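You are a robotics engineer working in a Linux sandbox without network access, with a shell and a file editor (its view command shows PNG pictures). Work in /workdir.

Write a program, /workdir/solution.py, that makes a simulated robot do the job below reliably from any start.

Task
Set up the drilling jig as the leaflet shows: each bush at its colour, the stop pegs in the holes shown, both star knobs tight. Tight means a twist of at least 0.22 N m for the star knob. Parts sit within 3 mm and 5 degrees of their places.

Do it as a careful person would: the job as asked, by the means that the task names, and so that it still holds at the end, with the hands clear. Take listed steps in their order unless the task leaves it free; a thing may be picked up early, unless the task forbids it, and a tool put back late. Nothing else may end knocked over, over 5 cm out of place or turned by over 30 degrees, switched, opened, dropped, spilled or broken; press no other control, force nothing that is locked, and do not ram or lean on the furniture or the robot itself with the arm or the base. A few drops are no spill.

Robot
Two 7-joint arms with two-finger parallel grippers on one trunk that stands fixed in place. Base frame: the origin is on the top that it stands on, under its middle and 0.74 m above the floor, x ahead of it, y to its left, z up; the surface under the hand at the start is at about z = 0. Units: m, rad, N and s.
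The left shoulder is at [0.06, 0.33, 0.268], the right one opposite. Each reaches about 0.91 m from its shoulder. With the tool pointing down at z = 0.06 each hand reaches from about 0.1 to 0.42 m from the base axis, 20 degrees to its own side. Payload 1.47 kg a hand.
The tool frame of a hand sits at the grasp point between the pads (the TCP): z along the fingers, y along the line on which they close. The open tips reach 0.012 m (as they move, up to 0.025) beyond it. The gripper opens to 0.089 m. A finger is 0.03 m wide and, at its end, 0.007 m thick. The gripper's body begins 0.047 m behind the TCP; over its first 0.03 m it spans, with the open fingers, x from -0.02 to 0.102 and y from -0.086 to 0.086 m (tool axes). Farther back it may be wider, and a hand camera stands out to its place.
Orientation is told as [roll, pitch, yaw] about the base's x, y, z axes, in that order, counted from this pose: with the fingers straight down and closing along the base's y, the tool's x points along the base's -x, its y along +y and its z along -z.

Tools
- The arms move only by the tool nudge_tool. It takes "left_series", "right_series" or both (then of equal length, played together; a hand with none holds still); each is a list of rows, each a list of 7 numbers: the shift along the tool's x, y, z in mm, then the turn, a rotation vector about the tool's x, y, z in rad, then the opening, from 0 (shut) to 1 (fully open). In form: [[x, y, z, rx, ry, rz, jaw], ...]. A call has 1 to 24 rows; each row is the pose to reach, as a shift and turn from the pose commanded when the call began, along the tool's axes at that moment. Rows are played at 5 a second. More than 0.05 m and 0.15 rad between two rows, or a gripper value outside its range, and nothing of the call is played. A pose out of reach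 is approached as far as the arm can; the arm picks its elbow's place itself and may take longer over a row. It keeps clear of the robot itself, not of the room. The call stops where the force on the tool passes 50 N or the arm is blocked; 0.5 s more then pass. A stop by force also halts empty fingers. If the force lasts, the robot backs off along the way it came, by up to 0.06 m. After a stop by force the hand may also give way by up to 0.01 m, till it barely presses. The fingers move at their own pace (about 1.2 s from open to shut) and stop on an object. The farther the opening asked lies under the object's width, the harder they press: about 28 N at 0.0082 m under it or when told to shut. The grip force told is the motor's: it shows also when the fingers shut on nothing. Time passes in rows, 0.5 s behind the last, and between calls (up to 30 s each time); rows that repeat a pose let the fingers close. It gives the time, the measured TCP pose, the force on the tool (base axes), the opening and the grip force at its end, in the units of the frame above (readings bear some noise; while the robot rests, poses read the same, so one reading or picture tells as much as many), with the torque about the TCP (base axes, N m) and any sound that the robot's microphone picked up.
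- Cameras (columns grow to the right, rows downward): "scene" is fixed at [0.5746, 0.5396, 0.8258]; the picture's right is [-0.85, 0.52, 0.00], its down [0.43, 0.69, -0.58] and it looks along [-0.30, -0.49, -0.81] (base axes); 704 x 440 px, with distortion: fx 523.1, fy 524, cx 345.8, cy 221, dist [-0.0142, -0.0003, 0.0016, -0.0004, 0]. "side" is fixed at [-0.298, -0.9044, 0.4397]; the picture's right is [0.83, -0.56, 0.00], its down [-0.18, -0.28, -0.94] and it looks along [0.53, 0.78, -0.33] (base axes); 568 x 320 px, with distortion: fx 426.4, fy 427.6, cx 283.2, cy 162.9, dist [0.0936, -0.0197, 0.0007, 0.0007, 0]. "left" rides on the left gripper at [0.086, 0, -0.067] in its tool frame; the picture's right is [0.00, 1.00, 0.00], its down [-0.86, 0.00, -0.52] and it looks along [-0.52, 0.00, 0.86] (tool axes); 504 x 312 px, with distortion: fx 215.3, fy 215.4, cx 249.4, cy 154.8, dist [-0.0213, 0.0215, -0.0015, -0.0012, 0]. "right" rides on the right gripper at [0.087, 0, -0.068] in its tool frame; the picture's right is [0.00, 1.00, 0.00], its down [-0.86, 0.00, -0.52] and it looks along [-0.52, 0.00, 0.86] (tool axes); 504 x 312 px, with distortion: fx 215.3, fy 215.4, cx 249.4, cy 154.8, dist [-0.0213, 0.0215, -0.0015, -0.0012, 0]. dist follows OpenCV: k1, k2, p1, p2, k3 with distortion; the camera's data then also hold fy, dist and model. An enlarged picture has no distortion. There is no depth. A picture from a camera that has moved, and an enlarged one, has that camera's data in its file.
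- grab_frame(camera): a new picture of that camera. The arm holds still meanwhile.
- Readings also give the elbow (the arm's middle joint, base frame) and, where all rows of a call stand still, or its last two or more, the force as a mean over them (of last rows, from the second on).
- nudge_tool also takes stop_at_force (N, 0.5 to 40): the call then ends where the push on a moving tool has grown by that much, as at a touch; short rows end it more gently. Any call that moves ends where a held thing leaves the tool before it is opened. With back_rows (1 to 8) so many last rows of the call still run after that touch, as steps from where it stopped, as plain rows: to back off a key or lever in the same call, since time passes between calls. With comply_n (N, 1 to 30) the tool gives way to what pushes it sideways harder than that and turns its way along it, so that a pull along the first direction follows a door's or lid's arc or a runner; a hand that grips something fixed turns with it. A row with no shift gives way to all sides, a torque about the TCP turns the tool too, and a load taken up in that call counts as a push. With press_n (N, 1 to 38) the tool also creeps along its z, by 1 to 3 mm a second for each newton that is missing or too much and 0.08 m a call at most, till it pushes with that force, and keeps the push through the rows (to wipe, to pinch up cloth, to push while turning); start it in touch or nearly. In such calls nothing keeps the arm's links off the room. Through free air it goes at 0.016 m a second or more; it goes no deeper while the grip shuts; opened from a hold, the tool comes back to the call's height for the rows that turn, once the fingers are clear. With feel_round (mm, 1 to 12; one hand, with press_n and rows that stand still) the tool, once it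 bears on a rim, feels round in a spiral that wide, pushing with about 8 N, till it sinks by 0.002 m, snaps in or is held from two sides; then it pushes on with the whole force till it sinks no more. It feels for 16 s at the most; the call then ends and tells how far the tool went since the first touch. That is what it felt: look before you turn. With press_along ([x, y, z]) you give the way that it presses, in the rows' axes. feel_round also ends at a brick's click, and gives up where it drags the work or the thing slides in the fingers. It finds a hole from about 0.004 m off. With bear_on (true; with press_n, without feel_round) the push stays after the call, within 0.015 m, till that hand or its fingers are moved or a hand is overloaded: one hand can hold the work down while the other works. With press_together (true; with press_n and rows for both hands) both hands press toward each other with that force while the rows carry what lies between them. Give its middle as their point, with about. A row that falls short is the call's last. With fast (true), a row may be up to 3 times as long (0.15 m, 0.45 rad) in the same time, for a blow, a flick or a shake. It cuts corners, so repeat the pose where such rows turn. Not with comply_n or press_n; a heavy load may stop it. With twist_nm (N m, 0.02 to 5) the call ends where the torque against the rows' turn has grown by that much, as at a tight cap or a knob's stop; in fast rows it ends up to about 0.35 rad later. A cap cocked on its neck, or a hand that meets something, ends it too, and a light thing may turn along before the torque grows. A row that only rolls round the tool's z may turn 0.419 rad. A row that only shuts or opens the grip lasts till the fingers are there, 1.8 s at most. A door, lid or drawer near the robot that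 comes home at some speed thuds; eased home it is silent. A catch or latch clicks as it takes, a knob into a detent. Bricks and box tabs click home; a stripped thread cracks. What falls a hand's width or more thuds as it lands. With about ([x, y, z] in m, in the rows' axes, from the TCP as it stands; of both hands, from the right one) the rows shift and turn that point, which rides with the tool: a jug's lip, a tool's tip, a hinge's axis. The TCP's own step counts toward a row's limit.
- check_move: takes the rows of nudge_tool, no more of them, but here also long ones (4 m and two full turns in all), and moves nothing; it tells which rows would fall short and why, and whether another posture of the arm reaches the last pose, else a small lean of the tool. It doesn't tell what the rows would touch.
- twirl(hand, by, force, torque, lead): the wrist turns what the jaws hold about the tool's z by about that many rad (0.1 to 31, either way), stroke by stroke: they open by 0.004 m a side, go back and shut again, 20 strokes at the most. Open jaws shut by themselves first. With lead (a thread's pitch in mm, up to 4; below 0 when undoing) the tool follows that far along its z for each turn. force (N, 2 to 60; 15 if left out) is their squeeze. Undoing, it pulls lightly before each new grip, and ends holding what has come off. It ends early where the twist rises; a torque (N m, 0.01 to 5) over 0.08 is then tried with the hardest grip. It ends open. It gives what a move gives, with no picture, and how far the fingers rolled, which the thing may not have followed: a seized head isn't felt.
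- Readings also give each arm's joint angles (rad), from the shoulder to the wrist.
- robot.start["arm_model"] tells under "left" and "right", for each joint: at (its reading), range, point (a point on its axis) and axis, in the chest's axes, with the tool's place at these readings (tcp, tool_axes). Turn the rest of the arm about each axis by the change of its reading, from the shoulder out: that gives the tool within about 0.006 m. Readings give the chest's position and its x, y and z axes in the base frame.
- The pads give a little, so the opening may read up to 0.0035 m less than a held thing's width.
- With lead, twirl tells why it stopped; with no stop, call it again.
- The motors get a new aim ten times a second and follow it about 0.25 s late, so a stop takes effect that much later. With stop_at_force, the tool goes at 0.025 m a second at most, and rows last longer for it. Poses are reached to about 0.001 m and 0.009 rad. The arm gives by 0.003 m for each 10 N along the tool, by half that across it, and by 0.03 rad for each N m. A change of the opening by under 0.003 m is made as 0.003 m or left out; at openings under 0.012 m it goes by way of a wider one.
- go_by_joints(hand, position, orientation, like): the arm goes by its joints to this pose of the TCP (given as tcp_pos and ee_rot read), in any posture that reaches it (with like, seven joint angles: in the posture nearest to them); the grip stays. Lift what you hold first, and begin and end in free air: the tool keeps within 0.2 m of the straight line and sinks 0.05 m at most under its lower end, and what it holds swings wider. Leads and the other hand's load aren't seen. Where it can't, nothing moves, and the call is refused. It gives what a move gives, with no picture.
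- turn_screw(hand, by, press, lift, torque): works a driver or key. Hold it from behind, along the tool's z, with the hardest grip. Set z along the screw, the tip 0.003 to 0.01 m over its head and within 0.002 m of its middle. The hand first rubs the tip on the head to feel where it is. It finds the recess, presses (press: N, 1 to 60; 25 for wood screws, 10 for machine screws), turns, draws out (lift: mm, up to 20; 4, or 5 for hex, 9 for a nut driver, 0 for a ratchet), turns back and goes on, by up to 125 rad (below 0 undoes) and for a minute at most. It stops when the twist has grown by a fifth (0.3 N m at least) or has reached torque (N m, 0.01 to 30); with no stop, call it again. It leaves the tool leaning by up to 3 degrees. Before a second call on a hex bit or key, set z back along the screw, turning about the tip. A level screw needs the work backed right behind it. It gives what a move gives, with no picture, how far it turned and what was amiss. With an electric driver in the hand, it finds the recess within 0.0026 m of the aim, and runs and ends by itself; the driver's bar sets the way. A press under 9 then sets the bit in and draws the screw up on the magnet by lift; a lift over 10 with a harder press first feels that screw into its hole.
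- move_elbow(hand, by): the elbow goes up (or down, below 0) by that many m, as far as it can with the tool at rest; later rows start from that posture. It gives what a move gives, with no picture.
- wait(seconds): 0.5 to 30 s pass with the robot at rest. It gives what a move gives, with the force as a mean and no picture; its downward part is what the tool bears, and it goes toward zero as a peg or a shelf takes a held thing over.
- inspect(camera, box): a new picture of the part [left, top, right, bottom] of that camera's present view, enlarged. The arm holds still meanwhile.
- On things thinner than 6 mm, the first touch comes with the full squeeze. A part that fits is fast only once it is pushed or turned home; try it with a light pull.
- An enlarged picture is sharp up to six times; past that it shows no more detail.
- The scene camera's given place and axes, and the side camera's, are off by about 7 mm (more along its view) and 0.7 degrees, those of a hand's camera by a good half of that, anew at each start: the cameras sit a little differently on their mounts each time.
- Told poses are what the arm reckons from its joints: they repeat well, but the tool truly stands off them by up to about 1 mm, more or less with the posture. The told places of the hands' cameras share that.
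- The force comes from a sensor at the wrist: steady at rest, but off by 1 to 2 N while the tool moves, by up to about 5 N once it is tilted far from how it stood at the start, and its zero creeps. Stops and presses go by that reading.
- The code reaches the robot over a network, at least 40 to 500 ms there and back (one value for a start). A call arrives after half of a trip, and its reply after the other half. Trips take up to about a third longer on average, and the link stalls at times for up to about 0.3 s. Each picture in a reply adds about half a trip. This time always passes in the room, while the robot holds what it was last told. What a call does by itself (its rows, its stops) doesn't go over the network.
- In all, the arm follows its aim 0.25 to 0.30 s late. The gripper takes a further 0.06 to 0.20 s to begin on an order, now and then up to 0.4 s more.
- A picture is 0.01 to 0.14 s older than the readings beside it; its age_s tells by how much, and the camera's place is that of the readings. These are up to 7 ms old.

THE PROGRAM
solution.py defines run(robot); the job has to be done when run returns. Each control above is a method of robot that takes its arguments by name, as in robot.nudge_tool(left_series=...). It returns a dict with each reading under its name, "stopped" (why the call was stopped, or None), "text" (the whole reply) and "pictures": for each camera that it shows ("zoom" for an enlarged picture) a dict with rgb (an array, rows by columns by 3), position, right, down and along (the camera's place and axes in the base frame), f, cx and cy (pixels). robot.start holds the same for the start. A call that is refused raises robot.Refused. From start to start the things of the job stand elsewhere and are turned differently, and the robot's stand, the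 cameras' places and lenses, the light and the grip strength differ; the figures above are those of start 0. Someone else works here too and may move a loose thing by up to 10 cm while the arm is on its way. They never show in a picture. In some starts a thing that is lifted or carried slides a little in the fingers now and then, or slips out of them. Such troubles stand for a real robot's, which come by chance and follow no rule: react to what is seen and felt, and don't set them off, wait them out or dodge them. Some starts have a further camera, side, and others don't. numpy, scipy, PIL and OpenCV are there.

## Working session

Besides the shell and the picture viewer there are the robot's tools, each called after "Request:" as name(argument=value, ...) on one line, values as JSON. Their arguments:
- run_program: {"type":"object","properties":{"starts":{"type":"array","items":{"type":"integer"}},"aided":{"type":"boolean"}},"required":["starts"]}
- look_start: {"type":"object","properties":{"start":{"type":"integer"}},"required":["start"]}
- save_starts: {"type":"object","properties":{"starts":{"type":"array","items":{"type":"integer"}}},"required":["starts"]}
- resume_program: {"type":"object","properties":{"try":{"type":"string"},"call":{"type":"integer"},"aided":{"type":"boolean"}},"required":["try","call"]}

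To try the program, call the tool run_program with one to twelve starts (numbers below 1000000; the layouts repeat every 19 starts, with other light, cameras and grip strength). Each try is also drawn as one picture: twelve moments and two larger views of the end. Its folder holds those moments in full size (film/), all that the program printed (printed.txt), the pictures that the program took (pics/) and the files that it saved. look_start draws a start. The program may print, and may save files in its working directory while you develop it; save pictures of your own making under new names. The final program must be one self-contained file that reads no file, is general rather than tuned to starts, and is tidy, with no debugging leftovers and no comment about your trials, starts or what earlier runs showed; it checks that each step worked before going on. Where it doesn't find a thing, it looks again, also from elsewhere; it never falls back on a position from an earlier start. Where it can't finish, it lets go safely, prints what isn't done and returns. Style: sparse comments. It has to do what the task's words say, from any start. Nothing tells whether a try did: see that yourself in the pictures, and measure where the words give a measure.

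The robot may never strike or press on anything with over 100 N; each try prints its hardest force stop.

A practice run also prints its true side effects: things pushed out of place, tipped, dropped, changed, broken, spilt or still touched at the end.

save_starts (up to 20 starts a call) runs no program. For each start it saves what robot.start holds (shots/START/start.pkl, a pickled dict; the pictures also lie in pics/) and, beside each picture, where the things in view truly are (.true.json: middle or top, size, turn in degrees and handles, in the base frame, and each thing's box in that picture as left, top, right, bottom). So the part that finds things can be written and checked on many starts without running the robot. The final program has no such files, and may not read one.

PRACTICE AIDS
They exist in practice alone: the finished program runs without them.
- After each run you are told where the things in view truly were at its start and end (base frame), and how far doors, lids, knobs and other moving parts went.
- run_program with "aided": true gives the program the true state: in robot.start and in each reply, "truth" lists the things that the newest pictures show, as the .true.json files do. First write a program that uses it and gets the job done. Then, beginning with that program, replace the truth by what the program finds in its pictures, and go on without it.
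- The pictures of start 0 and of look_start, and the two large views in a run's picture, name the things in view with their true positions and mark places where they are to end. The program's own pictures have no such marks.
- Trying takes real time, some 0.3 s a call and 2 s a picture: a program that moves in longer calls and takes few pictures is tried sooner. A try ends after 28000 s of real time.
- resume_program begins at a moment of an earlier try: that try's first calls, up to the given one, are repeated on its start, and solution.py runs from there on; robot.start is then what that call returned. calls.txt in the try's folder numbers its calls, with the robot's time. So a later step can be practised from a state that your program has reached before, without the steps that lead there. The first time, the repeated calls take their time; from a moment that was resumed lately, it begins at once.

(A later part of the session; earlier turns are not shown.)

View /workdir/tmp/a.png

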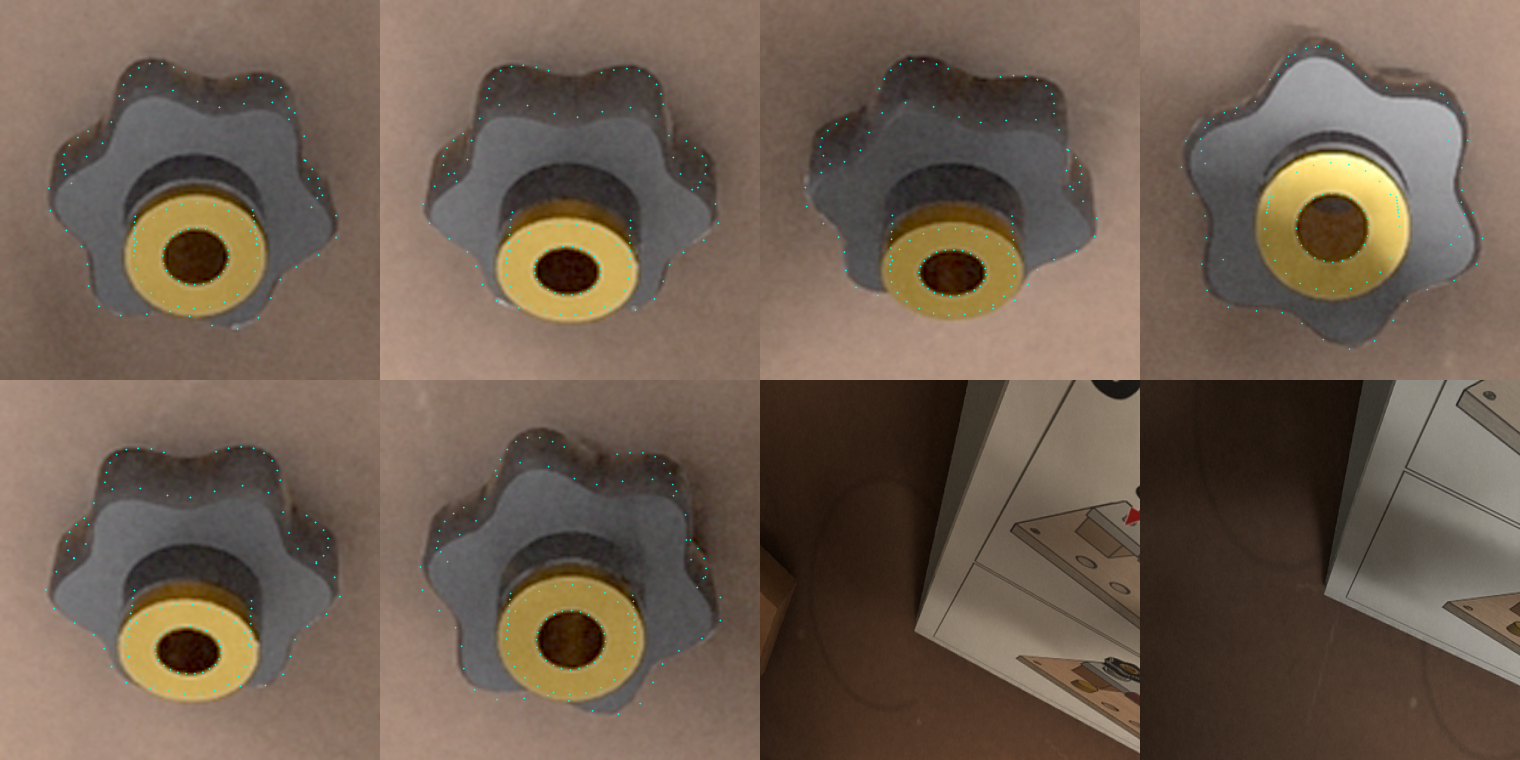

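```bash
cd /workdir; wc -l src/*.py; ls runs | tail -30
```

```text
shots now in shots.seq (seq.shots(run)); 4 starts run in parallel in 30 min; tm.py = time per step
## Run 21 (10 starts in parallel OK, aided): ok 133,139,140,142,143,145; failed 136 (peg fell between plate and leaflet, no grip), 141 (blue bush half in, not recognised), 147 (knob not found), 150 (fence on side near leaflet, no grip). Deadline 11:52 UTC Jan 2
    13 src/00_head.py
   113 src/10_geom.py
   122 src/12_solids.py
   160 src/14_parts.py
    55 src/20_chain.py
   178 src/22_arm.py
   164 src/24_room.py
    98 src/30_fit.py
   155 src/32_find.py
   285 src/40_eyes.py
   171 src/50_grips.py
   154 src/52_hands.py
   194 src/54_fitter.py
   139 src/60_job.py
  2001 total
010_start80
011_start23
011_start42
011_start61
013_start23
014_start23
015_start100
015_start112
015_start113
015_start96
016_start97
016_start99
017_start99
018_start97
018_start99
019_start99
020_start115
020_start119
020_start123
020_start132
021_start133
021_start136
021_start139
021_start140
021_start141
021_start142
021_start143
021_start145
021_start147
021_start150
```

```bash
cd /workdir; cat src/00_head.py src/10_geom.py src/12_solids.py src/14_parts.py
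```

```text
"""Sets up the drilling jig as its leaflet shows. Lengths are in metres, poses are 4x4 matrices."""
import functools
import itertools

import cv2
import numpy as np
from scipy import ndimage
from scipy.optimize import least_squares
from scipy.spatial.transform import Rotation

MM = 1e-3
X, Y, Z = np.eye(3)
DOWN = np.diag([-1.0, 1.0, -1.0])
# ---------------------------------------------------------------- geometry

def unit(v):
    v = np.asarray(v, float)
    return v / (np.linalg.norm(v, axis=-1, keepdims=True) + 1e-12)


def wrap(angle, period=2 * np.pi):
    return (angle + period / 2) % period - period / 2


def turn(vector):
    return cv2.Rodrigues(np.asarray(vector, float))[0]


def turn_of(R):
    return Rotation.from_matrix(R).as_rotvec()


def pose(p=(0, 0, 0), R=None):
    T = np.eye(4)
    T[:3, 3] = p
    if R is not None:
        T[:3, :3] = R
    return T


def flat_pose(x, y, z, yaw=0.0):
    return pose((x, y, z), turn(Z * yaw))


def inv(T):
    return pose(-T[:3, :3].T @ T[:3, 3], T[:3, :3].T)


def apply(T, points):
    return np.asarray(points, float) @ T[:3, :3].T + T[:3, 3]


def shifted(T, by):
    return pose(T[:3, 3] + by, T[:3, :3])


def backed(T, by):
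    """A tool pose drawn back along its own axis."""
    return shifted(T, -by * T[:3, 2])


def yaw_of(T):
    return np.arctan2(T[1, 0], T[0, 0])


def tilt_of(T):
    return np.arccos(np.clip(T[2, 2], -1, 1))


def between(A, B):
    """Distance and angle between two poses."""
    return np.linalg.norm(B[:3, 3] - A[:3, 3]), np.linalg.norm(turn_of(A[:3, :3].T @ B[:3, :3]))


def blend(A, B, s):
    return pose(A[:3, 3] + s * (B[:3, 3] - A[:3, 3]), A[:3, :3] @ turn(s * turn_of(A[:3, :3].T @ B[:3, :3])))


def tool_down(yaw, pitch=0.0):
    return turn(Z * yaw) @ turn(Y * pitch) @ DOWN


class View:
    """A picture with its camera. The camera's pose is the told one times the mount's correction."""

    def __init__(self, data, mount=None, hue=None):
        self.rgb = np.asarray(data['rgb'])
        self.height, self.width = self.rgb.shape[:2]
        u, _, vt = np.linalg.svd(np.column_stack([data['right'], data['down'], data['along']]))
        self.told = pose(data['position'], u @ vt)
        self.mount = np.eye(4) if mount is None else mount
        self.f = np.array([data['f'], data.get('fy', data['f'])])
        self.centre = np.array([data['cx'], data['cy']], float)
        self.dist = np.asarray(data.get('dist', np.zeros(5)), float)
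        self.hue, self.screens, self.maps = hue, [], {}

    @property
    def T(self):
        return self.told @ self.mount

    def _distort(self, n):
        k1, k2, p1, p2, k3 = self.dist
        x, y = n[..., 0], n[..., 1]
        r2 = np.minimum(x * x + y * y, 2.5)
        g = 1 + r2 * (k1 + r2 * (k2 + r2 * k3))
        return np.stack([x * g + 2 * p1 * x * y + p2 * (r2 + 2 * x * x),
                         y * g + p1 * (r2 + 2 * y * y) + 2 * p2 * x * y], -1)

    def project(self, points):
        c = apply(inv(self.T), points)
        n = c[..., :2] / np.maximum(c[..., 2:], 1e-4)
        return (self._distort(n) if self.dist.any() else n) * self.f + self.centre

    def rays(self, pixels):
        seen = (np.asarray(pixels, float) - self.centre) / self.f
        n = seen
        for _ in range(6 if self.dist.any() else 0):
            n = n + seen - self._distort(n)
        return unit(np.concatenate([n, np.ones(n.shape[:-1] + (1,))], -1) @ self.T[:3, :3].T)

    def on_level(self, pixels, z):
        d, eye = self.rays(pixels), self.T[:3, 3]
        return eye + d * ((z - eye[2]) / np.minimum(d[..., 2:], -1e-3))

    def inside(self, pixels, margin=0):
        return ((pixels >= margin) & (pixels <= np.array([self.width, self.height]) - 1 - margin)).all(-1)
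class Solid:
    """A box, or a cylinder along its z (round)."""

    def __init__(self, T, half, round=False):
        self.T, self.half, self.round = T, np.asarray(half, float), round

    def moved(self, T):
        return Solid(T @ self.T, self.half, self.round)

    def distance(self, points):
        p = (points - self.T[:3, 3]) @ self.T[:3, :3]
        if self.round:
            d = np.stack([np.hypot(p[..., 0], p[..., 1]), np.abs(p[..., 2])], -1) - self.half[1:]
        else:
            d = np.abs(p) - self.half
        return np.linalg.norm(np.maximum(d, 0), axis=-1) + np.minimum(d.max(-1), 0)

    def hides(self, eye, points, grow=0.0):
        back = inv(self.T)
        o = apply(back, eye)
        d = apply(back, points) - o
        d[np.abs(d) < 1e-9] = 1e-9
        half = self.half + grow
        a, b = (-half - o) / d, (half - o) / d
        enter, leave = np.minimum(a, b).max(-1), np.maximum(a, b).min(-1)
        if self.round:
            dd = (d[..., :2] ** 2).sum(-1)
            mid = -(d[..., :2] @ o[:2]) / dd
            room = mid ** 2 - (o[:2] @ o[:2] - half[0] ** 2) / dd
            span = np.where(room > 0, np.sqrt(np.abs(room)), -1)
            enter, leave = np.maximum(enter, mid - span), np.minimum(leave, mid + span)
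        return (enter < leave) & (enter < 1) & (leave > 0)

    def surface(self, step):
        along = [np.linspace(-h, h, max(2, int(2 * h / step) + 2)) for h in self.half]
        if self.round:
            angles = np.linspace(0, 2 * np.pi, max(10, int(6.3 * self.half[0] / step)), endpoint=False)
            rim = self.half[0] * np.column_stack([np.cos(angles), np.sin(angles)])
            p = np.array([[*xy, z] for z in along[2] for xy in rim] + [[0, 0, z] for z in along[2][[0, -1]]])
        else:
            p = np.stack(np.meshgrid(*along), -1).reshape(-1, 3)
            p = p[(np.abs(p) > self.half - 1e-9).any(1)]
        return apply(self.T, p)

    def faces(self):
        """Points well inside the faces, and their normals."""
        if self.round:
            out = [np.array([np.cos(a), np.sin(a), 0]) for a in np.arange(12) * np.pi / 6]
            rows = [(0.8 * o + s * Z, s * Z) for o in out for s in (-1, 1)] + [(o, o) for o in out]
        else:
            steps = [np.linspace(-0.8, 0.8, int(np.clip(h / 0.012 + 2, 2, 6))) for h in self.half]
            rows = [(p, s * np.eye(3)[k]) for k in range(3) for s in (-1, 1)
                    for p in itertools.product(*steps[:k], [s], *steps[k + 1:])]
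        points, normals = map(np.array, zip(*rows))
        return apply(self.T, points * self.half), normals @ self.T[:3, :3].T


def box(x, y, z):
    """A box from its three ranges in mm."""
    r = np.array([x, y, z], float) * MM
    return Solid(pose(r.mean(1)), np.abs(r[:, 1] - r[:, 0]) / 2)


def rod(radius, z, at=(0, 0)):
    """An upright cylinder, in mm."""
    return Solid(pose(np.array([*at, (z[0] + z[1]) / 2]) * MM), np.array([radius, radius, (z[1] - z[0]) / 2]) * MM, True)


def outline(corners, step, dark=0, closed=True):
    """Edge samples (point, tangent, dark) along a polygon in mm; dark is 1 where its inside is the darker side."""
    c = np.array(corners, float) * MM
    rows = []
    for a, b in zip(c, np.roll(c, -1, 0) if closed else c[1:]):
        n = max(1, round(np.linalg.norm(b - a) / (step * MM)))
        rows += [[*(a + (b - a) * (i + 0.5) / n), *unit(b - a), dark] for i in range(n)]
    return np.array(rows)


def ring(radius, z, at=(0, 0), dark=0, n=36):
    a = (np.arange(n) + 0.5) * 2 * np.pi / n
    c, s = np.cos(a), np.sin(a)
    return np.column_stack([(at[0] + radius * c) * MM, (at[1] + radius * s) * MM, np.full(n, z * MM),
                            -s, c, np.zeros(n), np.full(n, dark)])


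def frame(half_x, half_y, z, step, dark=0):
    return outline([(-half_x, -half_y, z), (half_x, -half_y, z), (half_x, half_y, z), (-half_x, half_y, z)], step, dark)


def posts(half_x, half_y, z, step):
    return np.vstack([outline([(i * half_x, j * half_y, z[0]), (i * half_x, j * half_y, z[1])], step, closed=False)
                      for i in (-1, 1) for j in (-1, 1)])


class Shape:
    """A part's solids and edges in its own frame. Barrels are rods whose outlines show; the coat bears the paint."""

    def __init__(self, paint, solids, edges, barrels=(), coat=None):
        self.paint, self.solids, self.edges, self.barrels = paint, solids, np.vstack(edges), barrels
        self.faces, self.middle = (coat or solids[0]).faces(), solids[0].T[:3, 3]
        self.hull = np.vstack([s.surface(0.005 if s.round else 1) for s in solids])
        self.radius = np.linalg.norm(self.hull - self.middle, axis=1).max()

    def faces_seen(self, T, eye):
        """Painted points in sight, and weights that favour the well lit ones."""
        points, normals = apply(T, self.faces[0]), self.faces[1] @ T[:3, :3].T
        weights = (unit(eye - points) * normals).sum(1) * (0.15 + np.maximum(normals[:, 2], 0))
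        return points[weights > 0.01], weights[weights > 0.01]

    def seen_from(self, eye):
        rows = [self.edges]
        for b in self.barrels:
            to_eye, r = (eye - b.T[:3, 3])[:2], b.half[0]
            if np.linalg.norm(to_eye) > 3 * r:
                swing = np.arccos(r / np.linalg.norm(to_eye))
                for a in np.arctan2(to_eye[1], to_eye[0]) + np.array([-swing, swing]):
                    rows.append([[*(b.T[:3, 3] + [r * np.cos(a), r * np.sin(a), z]), 0, 0, 1, 0]
                                 for z in np.linspace(-0.8, 0.8, 7) * b.half[2]])
        rows = np.vstack(rows)
        for s in self.solids:
            rows = rows[~s.hides(eye, rows[:, :3], -0.15 * MM)]
        return rows
# ---------------------------------------------------------------- the parts, in mm; z is up as assembled

PLATE_TOP, BAR_TOP, STUD_TOP = 18.0, 62.0, 73.0
STUDS = [(10, 100), (10, -100)]
PEG_HOLES = [(-42, y) for y in (80, 40, 0, -40, -80)]
BUSH_HOLES = [(0, y) for y in (54, 18, -18, -54)]
HOLDER_HOLES = [(-24, y) for y in range(-100, 101, 40)]
BORES = {'red': 2.9, 'yellow': 3.9, 'green': 4.95, 'blue': 5.95}

NAMES = {'fence': 'fence', 'riser': 'riser block', 'bar': 'guide bar', 'washer': 'washer', 'knob': 'star knob',
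         'peg': 'stop peg', **{colour: colour + ' bush' for colour in BORES}}
SHANKS = {'fence': 13.0, 'peg': 14.0, **dict.fromkeys(BORES, 13.5)}
STAND_HEIGHTS = {'bar': 20.0, 'washer': 22.0}
BAR_REST = [box((-11, 11), (-88, 88), (-20, -1))] + [box((-30, 30), (y - 7, y + 7), (-20, 0)) for y in (-82, 82)]
WASHER_STAND = [box((-45, 45), (-20, 20), (0, 14))] + [rod(6, (14, 21), (x, 0)) for x in (-24, 24)]

# The leaflet's frame lies at the middle of its lower edge; in SHEET, x runs up the sheet and y to its left.
SHEET = pose((-0.002, 0, 0.005), turn(Y * np.radians(30 - 90)))
PLAN, PLAN_SCALE = SHEET @ pose((0.0482, -0.1007, 0)), 0.4875
LEAFLET_SOLIDS = [box((0, 300), (-212, 212), (-10, 1)).moved(SHEET), box((62, 200), (-212, 212), (0, 110)),
                  box((122, 200), (-212, 212), (0, 215))]


def star(radius, lobe, z):
    a = np.arange(72) * np.pi / 36
    r = radius + lobe * np.cos(6 * a)
    return outline(np.column_stack([r * np.cos(a), r * np.sin(a), np.full(72, z)]), 99)


def bush_shape(colour):
    head, shank, bore = rod(11, (13.9, 26.1)), rod(7.9, (1.1, 13.9)), BORES[colour]
    return Shape(colour, [rod(10.5, (13.9, 26.5)), head, shank, rod(6.8, (0, 1.1))],
                 [ring(10.5, 26.5), ring(bore, 26.5, dark=1), ring(10.95, 13.9), ring(7.95, 1.1, n=24), ring(bore, 0, dark=1, n=24)],
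                 [head, shank])


def peg_shape():
    head, shank = rod(10.9, (14.7, 31.2)), rod(7.9, (2, 14.7))
    return Shape('brass', [head, shank, rod(6, (0, 32))], [ring(10.85, 31.2, n=48), ring(10.9, 14.7), ring(7.9, 2, n=24)],
                 [head, shank])


def fence_shape():
    pins = [rod(3.8, (0, 13), (0, y)) for y in (-50, 50)]
    ends = [outline([(-9, y, 13), (9, y, 13), (9, y, 37), (-9, y, 37)], 1.5) for y in (-75, 75)]
    sides = [outline([(x, -75, z), (x, 75, z)], 4, closed=False) for x in (-9, 9) for z in (13, 37)]
    return Shape('beech', [box((-9, 9), (-75, 75), (13, 37))] + pins, ends + sides, pins)


def knob_shape():
    hub = rod(8, (0, 13))
    return Shape('black', [rod(16, (13, 25)), hub],
                 [ring(8.1, 25, dark=-1), ring(4.3, 25, dark=1), star(16.75, 1.85, 25), star(18.15, 2, 13)[::2],
                  ring(8, 0, n=24), ring(4.3, 0, n=24)], [hub])


def leaflet_shape():
    edges = outline([(0, -210, 0), (297, -210, 0), (297, 210, 0), (0, 210, 0)], 10)
    edges[:, :3], edges[:, 3:6] = apply(SHEET, edges[:, :3]), edges[:, 3:6] @ SHEET[:3, :3].T
    return Shape('grey', [box((0, 297), (-210, 210), (-1, 0)).moved(SHEET)], [edges])


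SHAPES = {
    'plate': Shape('birch', [box((-70, 70), (-140, 140), (0, PLATE_TOP))] + [rod(4, (PLATE_TOP, STUD_TOP), s) for s in STUDS],
                   [frame(70.1, 140.1, PLATE_TOP, 6, -1)] + [ring(8.1, PLATE_TOP, h, 1, 24) for h in PEG_HOLES]
                   + [ring(4.0, PLATE_TOP, (32, y), 1, 16) for y in (-50, 50)]),
    'leaflet': leaflet_shape(),
    'plan': Shape('beech', [box((-34, 34), (-68, 68), (-1, 0))], [frame(70 * PLAN_SCALE, 140 * PLAN_SCALE, 0, 3, 1)]),
    'holder': Shape('pine', [box((-44, 44), (-122, 122), (0, 22))],
                    [frame(44, 122, 22, 6, -1)] + [ring(8.5, 22, h, 1, 12) for h in HOLDER_HOLES]),
    'fence': fence_shape(),
    'riser': Shape('beech', [box((-18, 18), (-18, 18), (0, 30))],
                   [frame(18, 18, 30, 2), ring(4.5, 30, dark=1), frame(18, 18, 0, 4), posts(18, 18, (0, 30), 4),
                    ring(4.5, 0, dark=1)]),
    'bar': Shape('grey', [box((-19, 19), (-120, 120), (0, 14))],
                 [frame(19, 120, 14, 4)] + [ring(8.2, 14, h) for h in BUSH_HOLES]
                 + [ring(4.5, 14, (0, y), n=20) for y in (-100, 100)], coat=box((-11.9, 11.9), (-140, 140), (0, 14))),
    'washer': Shape('grey', [rod(12, (0, 2.5))], [ring(12, 2.5, n=48), ring(12, 0), ring(4.3, 2.5, n=24)]),
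    'knob': knob_shape(),
    'peg': peg_shape(),
    **{colour: bush_shape(colour) for colour in BORES},
}


def resting(kind, tip, yaws, lift=0.0):
    """Poses of a part tipped about its y by so many degrees, with its middle over the origin."""
    shape = SHAPES[kind]
    R = turn(Y * np.radians(tip)) @ turn(Z * (np.pi / 6 if kind == 'knob' and 0 < tip < 180 else 0))
    middle = R @ shape.middle
    T = pose((-middle[0], -middle[1], lift * MM - (shape.hull @ R.T)[:, 2].min()), R)
    return [flat_pose(0, 0, 0, np.radians(yaw)) @ T for yaw in yaws]


ROUND = ('peg', 'washer', *BORES)
STANCES = {
    'plate': [(0, range(-12, 13, 3))], 'leaflet': [(0, range(-21, 22, 3))], 'holder': [(0, range(0, 360, 4))],
    'fence': [(0, range(0, 180, 4)), (90, range(0, 360, 4)), (180, range(0, 180, 4))],
    'riser': [(0, range(0, 90, 9)), (90, range(0, 180, 9))],
    'bar': [(0, range(0, 180, 3), lift) for lift in (STAND_HEIGHTS['bar'], 0)],
    'washer': [(0, [0], lift) for lift in (STAND_HEIGHTS['washer'], 0)],
    'knob': [(0, range(0, 60, 10)), (180, range(0, 60, 10)), (50, range(0, 360, 12)), (90, range(0, 360, 12))],
    'peg': [(0, [0]), (180, [0]), (90, range(0, 360, 12))],
    **{colour: [(0, [0]), (180, [0]), (78, range(0, 360, 12)), (90, range(0, 360, 12))] for colour in BORES},
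}
RESTS = {kind: [resting(kind, *stance) for stance in stances] for kind, stances in STANCES.items()}


class Thing:
    def __init__(self, kind, T, score=1.0):
        self.kind, self.T, self.score = kind, T, score
        self.shape, self.name = SHAPES[kind], NAMES.get(kind, kind)
        self.fitted = self.tight = self.doubtful = False

    def solids(self, T=None):
        own = [rod(20, (12, 25)), rod(8, (0, 12))] if self.kind == 'knob' else self.shape.solids
        return [s.moved(self.T if T is None else T) for s in own]

    @property
    def middle(self):
        return apply(self.T, self.shape.middle)


# ---------------------------------------------------------------- the robot's hand

FULL_GAP = 0.0888


def tip_reach(gap):
    """How far the fingertips reach beyond the TCP; the fingers swing on a link."""
    return np.sqrt(0.055 ** 2 - (gap / 2 - 0.009) ** 2) - 0.0299


def finger_solids(gap):
    h, tip = gap / 2 / MM, tip_reach(gap) / MM
    parts = [((-16, 16), (h, h + 7), (tip - 42, tip)), ((-9, 9), (h + 6, h + 13), (tip - 45, tip - 10)),
             ((-16, 16), (h, h + 21), (tip - 70, tip - 42)), ((-9, 9), (h + 20, h + 34), (tip - 80, tip - 53)),
             ((-9, 9), (h + 33, min(h + 52, 87)), (tip - 95, tip - 63))]
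    return [box(x, side * np.array(y), z) for x, y, z in parts for side in (-1, 1)]


HAND_BODY = [box((-24, 33), (-55, 55), (-87, -47)), box((-38, 39), (-55, 55), (-165, -87)),
             box((-58, -30), (-28, 28), (-126, -86)), box((75, 114), (-15, 15), (-104, -66)),
             box((38, 80), (-7, 7), (-132, -96))]
HAND_POINTS = np.vstack([s.surface(0.011) for s in HAND_BODY])
OPEN_TIPS = np.array([(x, y, 0.01) for x in (-0.016, 0.016) for y in (-0.052, -0.044, 0.044, 0.052)])


@functools.lru_cache(maxsize=None)
def finger_points(gap_mm):
    return np.vstack([s.surface(0.004 if i < 4 else 0.008) for i, s in enumerate(finger_solids(gap_mm * MM))])


def clearance(points, solids, cap=0.05):
    """The least distance from points to solids, told up to cap."""
    low, high = points.min(0), points.max(0)
    middle, radius = (low + high) / 2, np.linalg.norm(high - low) / 2
    for s in solids:
        if s.distance(middle) - radius < cap:
            cap = min(cap, s.distance(points).min())
    return cap
```

```bash
cd /workdir; cat src/20_chain.py src/22_arm.py src/24_room.py
```

```text
# ---------------------------------------------------------------- kinematics

class Chain:
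    """One arm's joints, from the robot's own description."""

    def __init__(self, model, chest):
        self.at, self.limits = np.array(model['at']), np.array(model['range'])
        self.points, self.axes = apply(chest, model['point']), unit(model['axis']) @ chest[:3, :3].T
        u, _, vt = np.linalg.svd(np.array(model['tool_axes']).T)
        self.tool = chest @ pose(model['tcp'], u @ vt)
        self.base = self.points[0] * [1, 1, 0]
        self.spin = np.sign(self.axes[6] @ self.tool[:3, 2])

    def forward(self, q):
        R, t = np.eye(3), np.zeros(3)
        points, axes = np.empty((7, 3)), np.empty((7, 3))
        for i in range(7):
            points[i], axes[i] = R @ self.points[i] + t, R @ self.axes[i]
            R = R @ turn(self.axes[i] * (q[i] - self.at[i]))
            t = points[i] - R @ self.points[i]
        return pose(t, R) @ self.tool, points, axes

    def solve(self, T, q, wish=None, steps=40):
        """Joint angles for a pose, reached from q, or None. wish: a joint and the angle that it should have."""
        q = np.array(q, float)
        for i in range(steps):
            now, points, axes = self.forward(q)
            miss = np.r_[T[:3, 3] - now[:3, 3], 0.25 * cv2.Rodrigues(T[:3, :3] @ now[:3, :3].T)[0].ravel()]
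            J = np.vstack([np.cross(axes, now[:3, 3] - points).T, 0.25 * axes.T])
            back = J.T @ np.linalg.inv(J @ J.T + 2e-5 * np.eye(6))
            step = back @ miss
            if wish is not None and i < steps - 8:
                j, angle = wish
                free = (np.eye(7) - back @ J)[j]
                step += free * (angle - q[j] - step[j]) / (free[j] + 0.02)
            if np.linalg.norm(miss) < 3e-4 and np.abs(step).max() < 0.01:
                return q
            q += step * min(1, 0.4 / np.abs(step).max())
        return None

    def margin(self, q):
        return np.minimum(q - self.limits[:, 0], self.limits[:, 1] - q)

    def posture(self, T):
        """An elbow-up posture for a pose, or None."""
        wrist = T[:3, 3] - 0.247 * T[:3, 2] - self.base
        heading = np.arctan2(wrist[1], wrist[0]) * self.axes[0, 2]
        far = np.clip(np.hypot(*wrist[:2]) / 0.7, 0, 1)
        q = np.array([heading, 1.8 * far - 0.7, 0, 3.3 - 2.3 * far, 0, 0.6, 0])
        q[6] = self.spin * np.arctan2(*(self.forward(q)[0][:3, :3].T @ T[:3, 0])[1::-1])
        q = self.solve(T, q, (2, 0.0))
        if q is None:
            return None
        q[[0, 2, 4, 6]] = wrap(q[[0, 2, 4, 6]])
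        return q if self.margin(q).min() > 0.0 else None
# ---------------------------------------------------------------- moving and looking

class Trouble(Exception):
    """A step that did not work."""


class Refusal(Trouble):
    """A call that the robot would not make; nothing has moved."""


class Missing(Trouble):
    """A part that is nowhere to be seen."""


def subdivide(start, poses, step=0.045, swing=0.135):
    out = []
    for end in poses:
        distance, angle = between(start, end)
        n = max(1, int(np.ceil(max(distance / step, angle / swing))))
        out += [blend(start, end, (i + 1) / n) for i in range(n)]
        start = end
    return out


class Arm:
    def __init__(self, robot, state, side):
        self.robot, self.state, self.side = robot, state, side
        chest = pose(state['chest position'], np.array(state['chest axes']).T)
        self.chain = Chain(state['arm_model'][side], chest)
        self.base = self.chain.base
        self.lens = state['pictures'][side]
        self.camera = inv(self.T) @ View(self.lens).told
        self.mount, self.offset, self.hue = np.eye(4), np.zeros(3), None
        self.opening = FULL_GAP
        self.held = self.grasp = self.width = self.bias = self.origin = self.plate = None
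        self.aim = self.T

    @property
    def T(self):
        angles = self.state[self.side + '_ee_rot']
        return pose(self.state[self.side + '_tcp_pos'], Rotation.from_euler('xyz', angles).as_matrix() @ DOWN)

    @property
    def q(self):
        return np.array(self.state[self.side + '_joint angles'])

    @property
    def gap(self):
        return self.state[self.side + '_finger_gap']

    @property
    def force(self):
        return np.array(self.state[self.side + '_contact_force'])

    @property
    def torque(self):
        return np.array(self.state[self.side + '_ft_torque'])

    @property
    def is_empty(self):
        return self.gap < self.width - 5 * MM

    def call(self, name, **arguments):
        try:
            reply = getattr(self.robot, name)(**arguments)
        except self.robot.Refused as refusal:
            raise Refusal(f'{name} was refused: {refusal}')
        self.state.update({k: v for k, v in reply.items() if k != 'pictures'})
        return reply

    def rows(self, poses):
        back, jaw = inv(self.aim), float(np.clip(self.opening / FULL_GAP, 0, 1))
        steps = [back @ T for T in poses]
        return {self.side + '_series': [[*map(float, D[:3, 3] / MM), *map(float, turn_of(D[:3, :3])), jaw] for D in steps]}

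    def aimed_at(self, T, reply):
        """Keeps track of the commanded pose, which rows start from."""
        distance, angle = between(T, self.T)
        loaded = np.linalg.norm(self.force) > 3
        if "row's line" in reply['text'] and between(self.aim, T)[0] > 1e-5:
            way = T[:3, 3] - self.aim[:3, 3]
            T = blend(self.aim, T, (self.T - self.aim)[:3, 3] @ way / (way @ way))
            distance, angle = between(T, self.T)
        lost = not loaded and (distance > 2.5 * MM or angle > 0.02)
        self.aim = self.T if lost or 'now the measured one' in reply['text'] else T

    def nudge(self, poses, **options):
        reply = self.call('nudge_tool', **self.rows(poses), **options)
        self.aimed_at(poses[-1], reply)
        return reply

    def follow(self, poses, step=0.045, swing=0.135, **options):
        """Goes through the poses on straight lines. Returns why it was stopped, or None."""
        rest = subdivide(self.aim, poses, step, swing)
        while rest:
            n = max(1, min(next((i for i, T in enumerate(rest) if between(self.aim, T)[1] > 2.9), 24), 24))
            stopped = self.nudge(rest[:n], **options)['stopped']
            rest = rest[n:]
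            if stopped or (rest and between(self.aim, rest[0])[0] > step + 0.02):
                return stopped or 'fell short'
            rest = subdivide(self.aim, rest[:1], step + 0.004, swing + 0.01) + rest[1:]
        return None

    def set_gap(self, gap):
        self.opening = min(gap, FULL_GAP)
        self.nudge([self.aim] * 2)

    def reaches(self, poses):
        """Asks the robot whether it can follow these poses from where it stands."""
        try:
            return 'fall short' not in self.call('check_move', **self.rows(poses))['text']
        except Refusal:
            return False

    def go_by_joints(self, T, q):
        angles = Rotation.from_matrix(T[:3, :3] @ DOWN).as_euler('xyz')
        reply = self.call('go_by_joints', hand=self.side, position=T[:3, 3].tolist(), orientation=angles.tolist(),
                          like=[float(a) for a in q])
        self.aimed_at(T, reply)
        return reply['stopped']

    def polar(self, T):
        """A pose as seen from the arm's base: heading, radius, height, lean (2) and twist (0: camera outward)."""
        x, y, z = T[:3, 3] - self.base
        heading = np.arctan2(y, x)
        R = turn(-Z * heading) @ T[:3, :3]
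        lean = unit(np.cross(-Z, R[:, 2])) * np.arccos(np.clip(-R[2, 2], -1, 1))
        return np.array([heading, np.hypot(x, y), z, *lean[:2], yaw_of(turn(-lean) @ R)])

    def from_polar(self, heading, radius, height, lean_x=0.0, lean_y=0.0, twist=0.0):
        R = turn(Z * heading)
        return pose(self.base + R @ [radius, 0, height], R @ turn([lean_x, lean_y, 0]) @ tool_down(np.pi + twist))

    def view_from(self, T):
        """The view that the camera would have at this tool pose."""
        view = View(self.lens, self.mount)
        view.told = T @ self.camera
        return view

    def look(self, points=None, most=6.0):
        """A picture, enlarged round the given points."""
        whole = self.view_from(self.T)
        size = np.array([whole.width, whole.height])
        if points is not None:
            pixels = np.clip(whole.project(points), 0, size)
            half = size / 2 * np.clip((np.ptp(pixels, axis=0) / size).max(), 1 / most, 1)
            middle = np.clip((pixels.min(0) + pixels.max(0)) / 2, half, size - half)
        if points is None or half[0] > 0.47 * size[0]:
            data = self.call('grab_frame', camera=self.side)['pictures'][self.side]
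        else:
            corners = [int(round(v)) for v in (*(middle - half), *(middle + half))]
            data = self.call('inspect', camera=self.side, box=corners)['pictures']['zoom']
        view = View(data, self.mount, self.hue)
        view.told = shifted(view.told, -self.offset)
        view.tool, view.reading = view.told @ inv(self.camera), self.T[:3, 3]
        view.screens = [s.moved(view.tool) for s in finger_solids(self.gap)]
        return view

    def align(self, views):
        """Takes out the fixed step between the told places of camera and tool, found from views at several headings."""
        A = np.vstack([np.hstack([np.eye(3), view.tool[:3, :3]]) for view in views] + [0.1 * np.eye(6)])
        steps = np.concatenate([view.tool[:3, 3] - view.reading for view in views] + [np.zeros(6)])
        fixed, riding = np.linalg.lstsq(A, steps, rcond=None)[0].reshape(2, 3)
        self.offset, self.camera = self.offset + fixed, shifted(self.camera, riding)
        log('aligned', self.side, fixed * 1e3, riding * 1e3)
        for view in views:
            view.told = shifted(view.told, -fixed)
            view.tool = view.told @ inv(self.camera)

    def links(self, q):
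        """Points that lie within 0.05 of the skin of the upper arm, elbow, forearm and wrist."""
        T, p, axes = self.chain.forward(q)
        over = p[6] - 0.11 * T[:3, 2]
        along = unit(axes[4] * np.sign(axes[4] @ (p[4] - p[3])))
        line = [p[1], p[2], p[3], p[4] - 0.28 * along, p[4], over, p[6]]
        wide = [(p[3], axes[3] * 0.065), (p[4] - 0.28 * along, axes[3] * 0.055), (p[4], axes[5] * 0.04)]
        pairs = list(zip(line, line[1:])) + [(c - d, c + d) for c, d in wide]
        return np.vstack([np.linspace(a, b, 5) for a, b in pairs])
# ---------------------------------------------------------------- the room, and ways through it

POLE = [rod(45, (0, 60)), box((-110, 60), (-32, 32), (45, 115)),
        Solid(pose((-0.105, 0, 0.45), turn(Y * -0.27)), (0.024, 0.024, 0.37), True)]
TABLE = box((-2000, 2000), (-2000, 2000), (-500, 0))
# The plate is screwed to the bench, so these are told in its frame: the walls, the corner with the tin, the top.
WALLS = [box((385, 2000), (-2000, 2000), (0, 2000)), box((-2000, 2000), (675, 2000), (0, 2000)), rod(48, (0, 65), (300, 540))]
BENCH = (-0.38, 0.35), (-0.625, 0.625)


class Room:
    """What is known to stand on the bench, and the two arms."""

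    def __init__(self, robot):
        state = dict(robot.start)
        self.arms = [Arm(robot, state, side) for side in ('left', 'right')]
        self.things, self.plate, self.leaflet, self.stands = [], None, None, {}
        self.bases = [s.moved(pose(arm.base)) for arm in self.arms for s in (rod(66, (0, 30)), rod(56, (0, 330)))]

    def other(self, arm):
        return self.arms[arm is self.arms[0]]

    def tall(self):
        """The leaflet and the walls; until they are found, wherever they may be."""
        if self.plate is None:
            return POLE + [box((620, 2000), (-2000, 2000), (0, 2000)), box((-2000, 2000), (500, 2000), (0, 2000)),
                           box((380, 800), (-700, 700), (0, 270))]
        return POLE + self.card() + [s.moved(self.plate.T) for s in WALLS]

    def card(self):
        if self.leaflet is None:
            return [box((110, 400), (-330, 330), (0, 270)).moved(self.plate.T)]
        return [s.moved(self.leaflet) for s in LEAFLET_SOLIDS]

    def fixtures(self):
        return [s for solids in self.stands.values() for s in solids]

    def solids(self, without=()):
        return [TABLE] + self.tall() + self.fixtures() + self.low(without) + self.bases

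    def low(self, without=()):
        held = [arm.held for arm in self.arms]
        return [s for t in self.things if t not in without and t not in held for s in t.solids()]

    def all_of(self, kind):
        return [t for t in self.things if t.kind == kind]

    def hand_points(self, arm, gap=None, load=True):
        points = [HAND_POINTS, finger_points(round((arm.gap if gap is None else gap) / MM))]
        if load and arm.held:
            points += [s.surface(0.008) for s in arm.held.solids(arm.grasp)]
        return np.vstack(points)

    def hand_solids(self, arm):
        own = HAND_BODY + finger_solids(arm.gap) + (arm.held.solids(arm.grasp) if arm.held else [])
        return [s.moved(arm.T) for s in own]

    def bars(self, arm):
        """What the arm's links have to keep away from."""
        return [TABLE] + self.tall() + [s for s in self.bases if s.distance(arm.base) > 0.1]

    def line_is_clear(self, start, end, points, solids):
        least = min(0.01, *(clearance(apply(T, points), solids) - 0.001 for T in (start, end)))
        return all(clearance(apply(T, points), solids) >= least for T in subdivide(start, [end], 0.015, 0.08))

    def swing_is_clear(self, arm, q0, q1, points, solids):
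        """Whether the hand and arm stay in free air, and near the straight line, while the joints go from q0 to q1."""
        steps = np.linspace(q0, q1, int(np.abs(q1 - q0).max() / 0.08) + 3)
        poses = [arm.chain.forward(q)[0] for q in steps]
        path = np.array([T[:3, 3] for T in poses])
        off_line = np.linalg.norm(np.cross(path - path[0], unit(path[-1] - path[0])), axis=1).max()
        if off_line > 0.16 or path[:, 2].min() < min(path[0, 2], path[-1, 2]) - 0.035:
            return False
        tall = self.bars(arm)
        room = min(0.06, *(clearance(arm.links(q)[5:], tall, 0.07) - 0.003 for q in (q0, q1)))
        least = min(0.03, *(clearance(apply(T, points), solids) - 0.004 for T in (poses[0], poses[-1])))
        return least > 0.006 and all(clearance(apply(T, points), solids) >= least for T in poses) \
            and all(clearance(arm.links(q)[5:], tall, 0.07) >= room for q in steps)

    def route(self, arm, goal):
        """Legs (pose, joint angles or None for a straight line) that lead to the goal; None if there is no way."""
        solids = self.solids() + self.hand_solids(self.other(arm))
        points = self.hand_points(arm, max(arm.gap, arm.opening) if arm.held is None else arm.gap)[::2]
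        here, there = arm.polar(arm.T), arm.polar(goal)
        distance, angle = between(arm.T, goal)
        if distance < 0.13 and angle < 0.5 and abs(here[5] - there[5]) < 1 \
                and self.line_is_clear(arm.T, goal, points, solids) and arm.reaches([goal]):
            return [(goal, None)]
        for radius, height in itertools.product((None, 0.3), (0.0, 0.15, 0.22, 0.34, 0.42)):
            up, over = (shifted(T, Z * max(0.0, height - T[2, 3])) for T in (arm.T, goal))
            stops = [over]
            if radius:
                middle = (here + there) / 2
                stops.insert(0, arm.from_polar(middle[0], radius, max(height, middle[2]), twist=middle[5]))
            angles = [arm.chain.solve(up, arm.q)] + [self.posture(arm, T) for T in stops]
            if any(q is None for q in angles) or (not height and min(here[2], there[2]) < 0.11):
                continue
            if (self.line_is_clear(arm.T, up, points, solids) and self.line_is_clear(over, goal, points, solids)
                    and all(self.swing_is_clear(arm, a, b, points, solids) for a, b in zip(angles, angles[1:]))
                    and (height <= here[2] or arm.reaches([up]))):
                return [(up, None)] * bool(height > here[2]) + list(zip(stops, angles[1:])) \
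                    + [(goal, None)] * bool(height > there[2])
        return None

    def travel(self, arm, goal, alone=True):
        """Takes the hand to the goal through free air. False if there is no way."""
        if alone:
            self.park(self.other(arm))
        legs = self.route(arm, goal)
        for T, q in legs or []:
            try:
                stopped = arm.follow([T]) if q is None else arm.go_by_joints(T, q)
            except Refusal:
                return False
            if stopped:
                raise Trouble(f'the {arm.side} arm was stopped on its way: {stopped}')
        return bool(legs) and between(arm.T, goal)[0] < 0.01

    def by_nearness(self, point):
        return sorted(self.arms, key=lambda arm: np.linalg.norm(point - arm.base))

    def park(self, arm):
        rest = arm.from_polar(0.0, 0.14, 0.56)
        if between(arm.T, rest)[0] < 0.01 or self.travel(arm, rest, alone=False):
            return
        arm.follow([shifted(arm.aim, Z * max(0.0, 0.38 - arm.T[2, 3]))], step=0.02, stop_at_force=8)
        if arm.T[2, 3] < 0.3 or arm.go_by_joints(rest, arm.chain.posture(rest)):
            raise Trouble(f'the {arm.side} arm cannot get out of the way')

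    def keeps_off_bases(self, arm, T):
        """Whether the robot lets the hand come so near to its two bases."""
        tips = apply(T, OPEN_TIPS)
        own, other = (np.linalg.norm((tips - a.base)[:, :2], axis=1).min() for a in (arm, self.other(arm)))
        wrist = np.linalg.norm((T[:3, 3] - 0.3 * T[:3, 2] - arm.base)[:2])
        return other > 0.15 and (T[2, 3] > 0.4 or (own > 0.083 and wrist > 0.184 - 0.4 * max(T[2, 3] - 0.04, 0)))

    def posture(self, arm, T):
        """A posture for the pose with room to spare at its joints and round its links, or None."""
        q = arm.chain.posture(T) if self.keeps_off_bases(arm, T) else None
        if q is None or (arm.chain.margin(q) < [0.1, 0.03, 0.1, 0.01, 0.1, 0.1, 0.25]).any():
            return None
        return q if clearance(arm.links(q)[5:], self.bars(arm), 0.07) > 0.06 else None

    def in_sight(self, eye, point, solids):
        return not any(s.hides(eye, np.array([point]))[0] for s in solids)

    def vantages(self, arm, point, distance, cost, pitches=(0.0, 0.2, 0.4, 0.54), screened=True):
        """Tool poses from which the camera sees the point, cheapest first; cost takes the way from point to camera."""
        heading = arm.polar(pose(point))[0]
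        solids, points = self.solids(), self.hand_points(arm)[::3]
        screens = (self.tall() if screened else POLE) + self.bases
        options = []
        for twist, pitch in itertools.product(np.linspace(-2.4, 2.4, 13), pitches):
            R = tool_down(heading + np.pi + twist, pitch)
            back = -R @ arm.camera[:3, :3] @ unit([0, -0.12, 1])
            T = pose(point + distance * back - R @ arm.camera[:3, 3], R)
            options.append((cost(back, R) + 0.03 * abs(arm.polar(T)[5] - arm.polar(arm.T)[5]), len(options), T, back))
        for _, _, T, back in sorted(options):
            if (self.in_sight(point + distance * back, point + 0.01 * back, screens)
                    and clearance(apply(T, points), solids) > 0.025 and self.posture(arm, T) is not None):
                yield T

    def go_to_see(self, arm, point, distance, cost=lambda back, R: 1 - back[2], **options):
        return any(self.travel(arm, T) for T in itertools.islice(self.vantages(arm, point, distance, cost, **options), 5))
```

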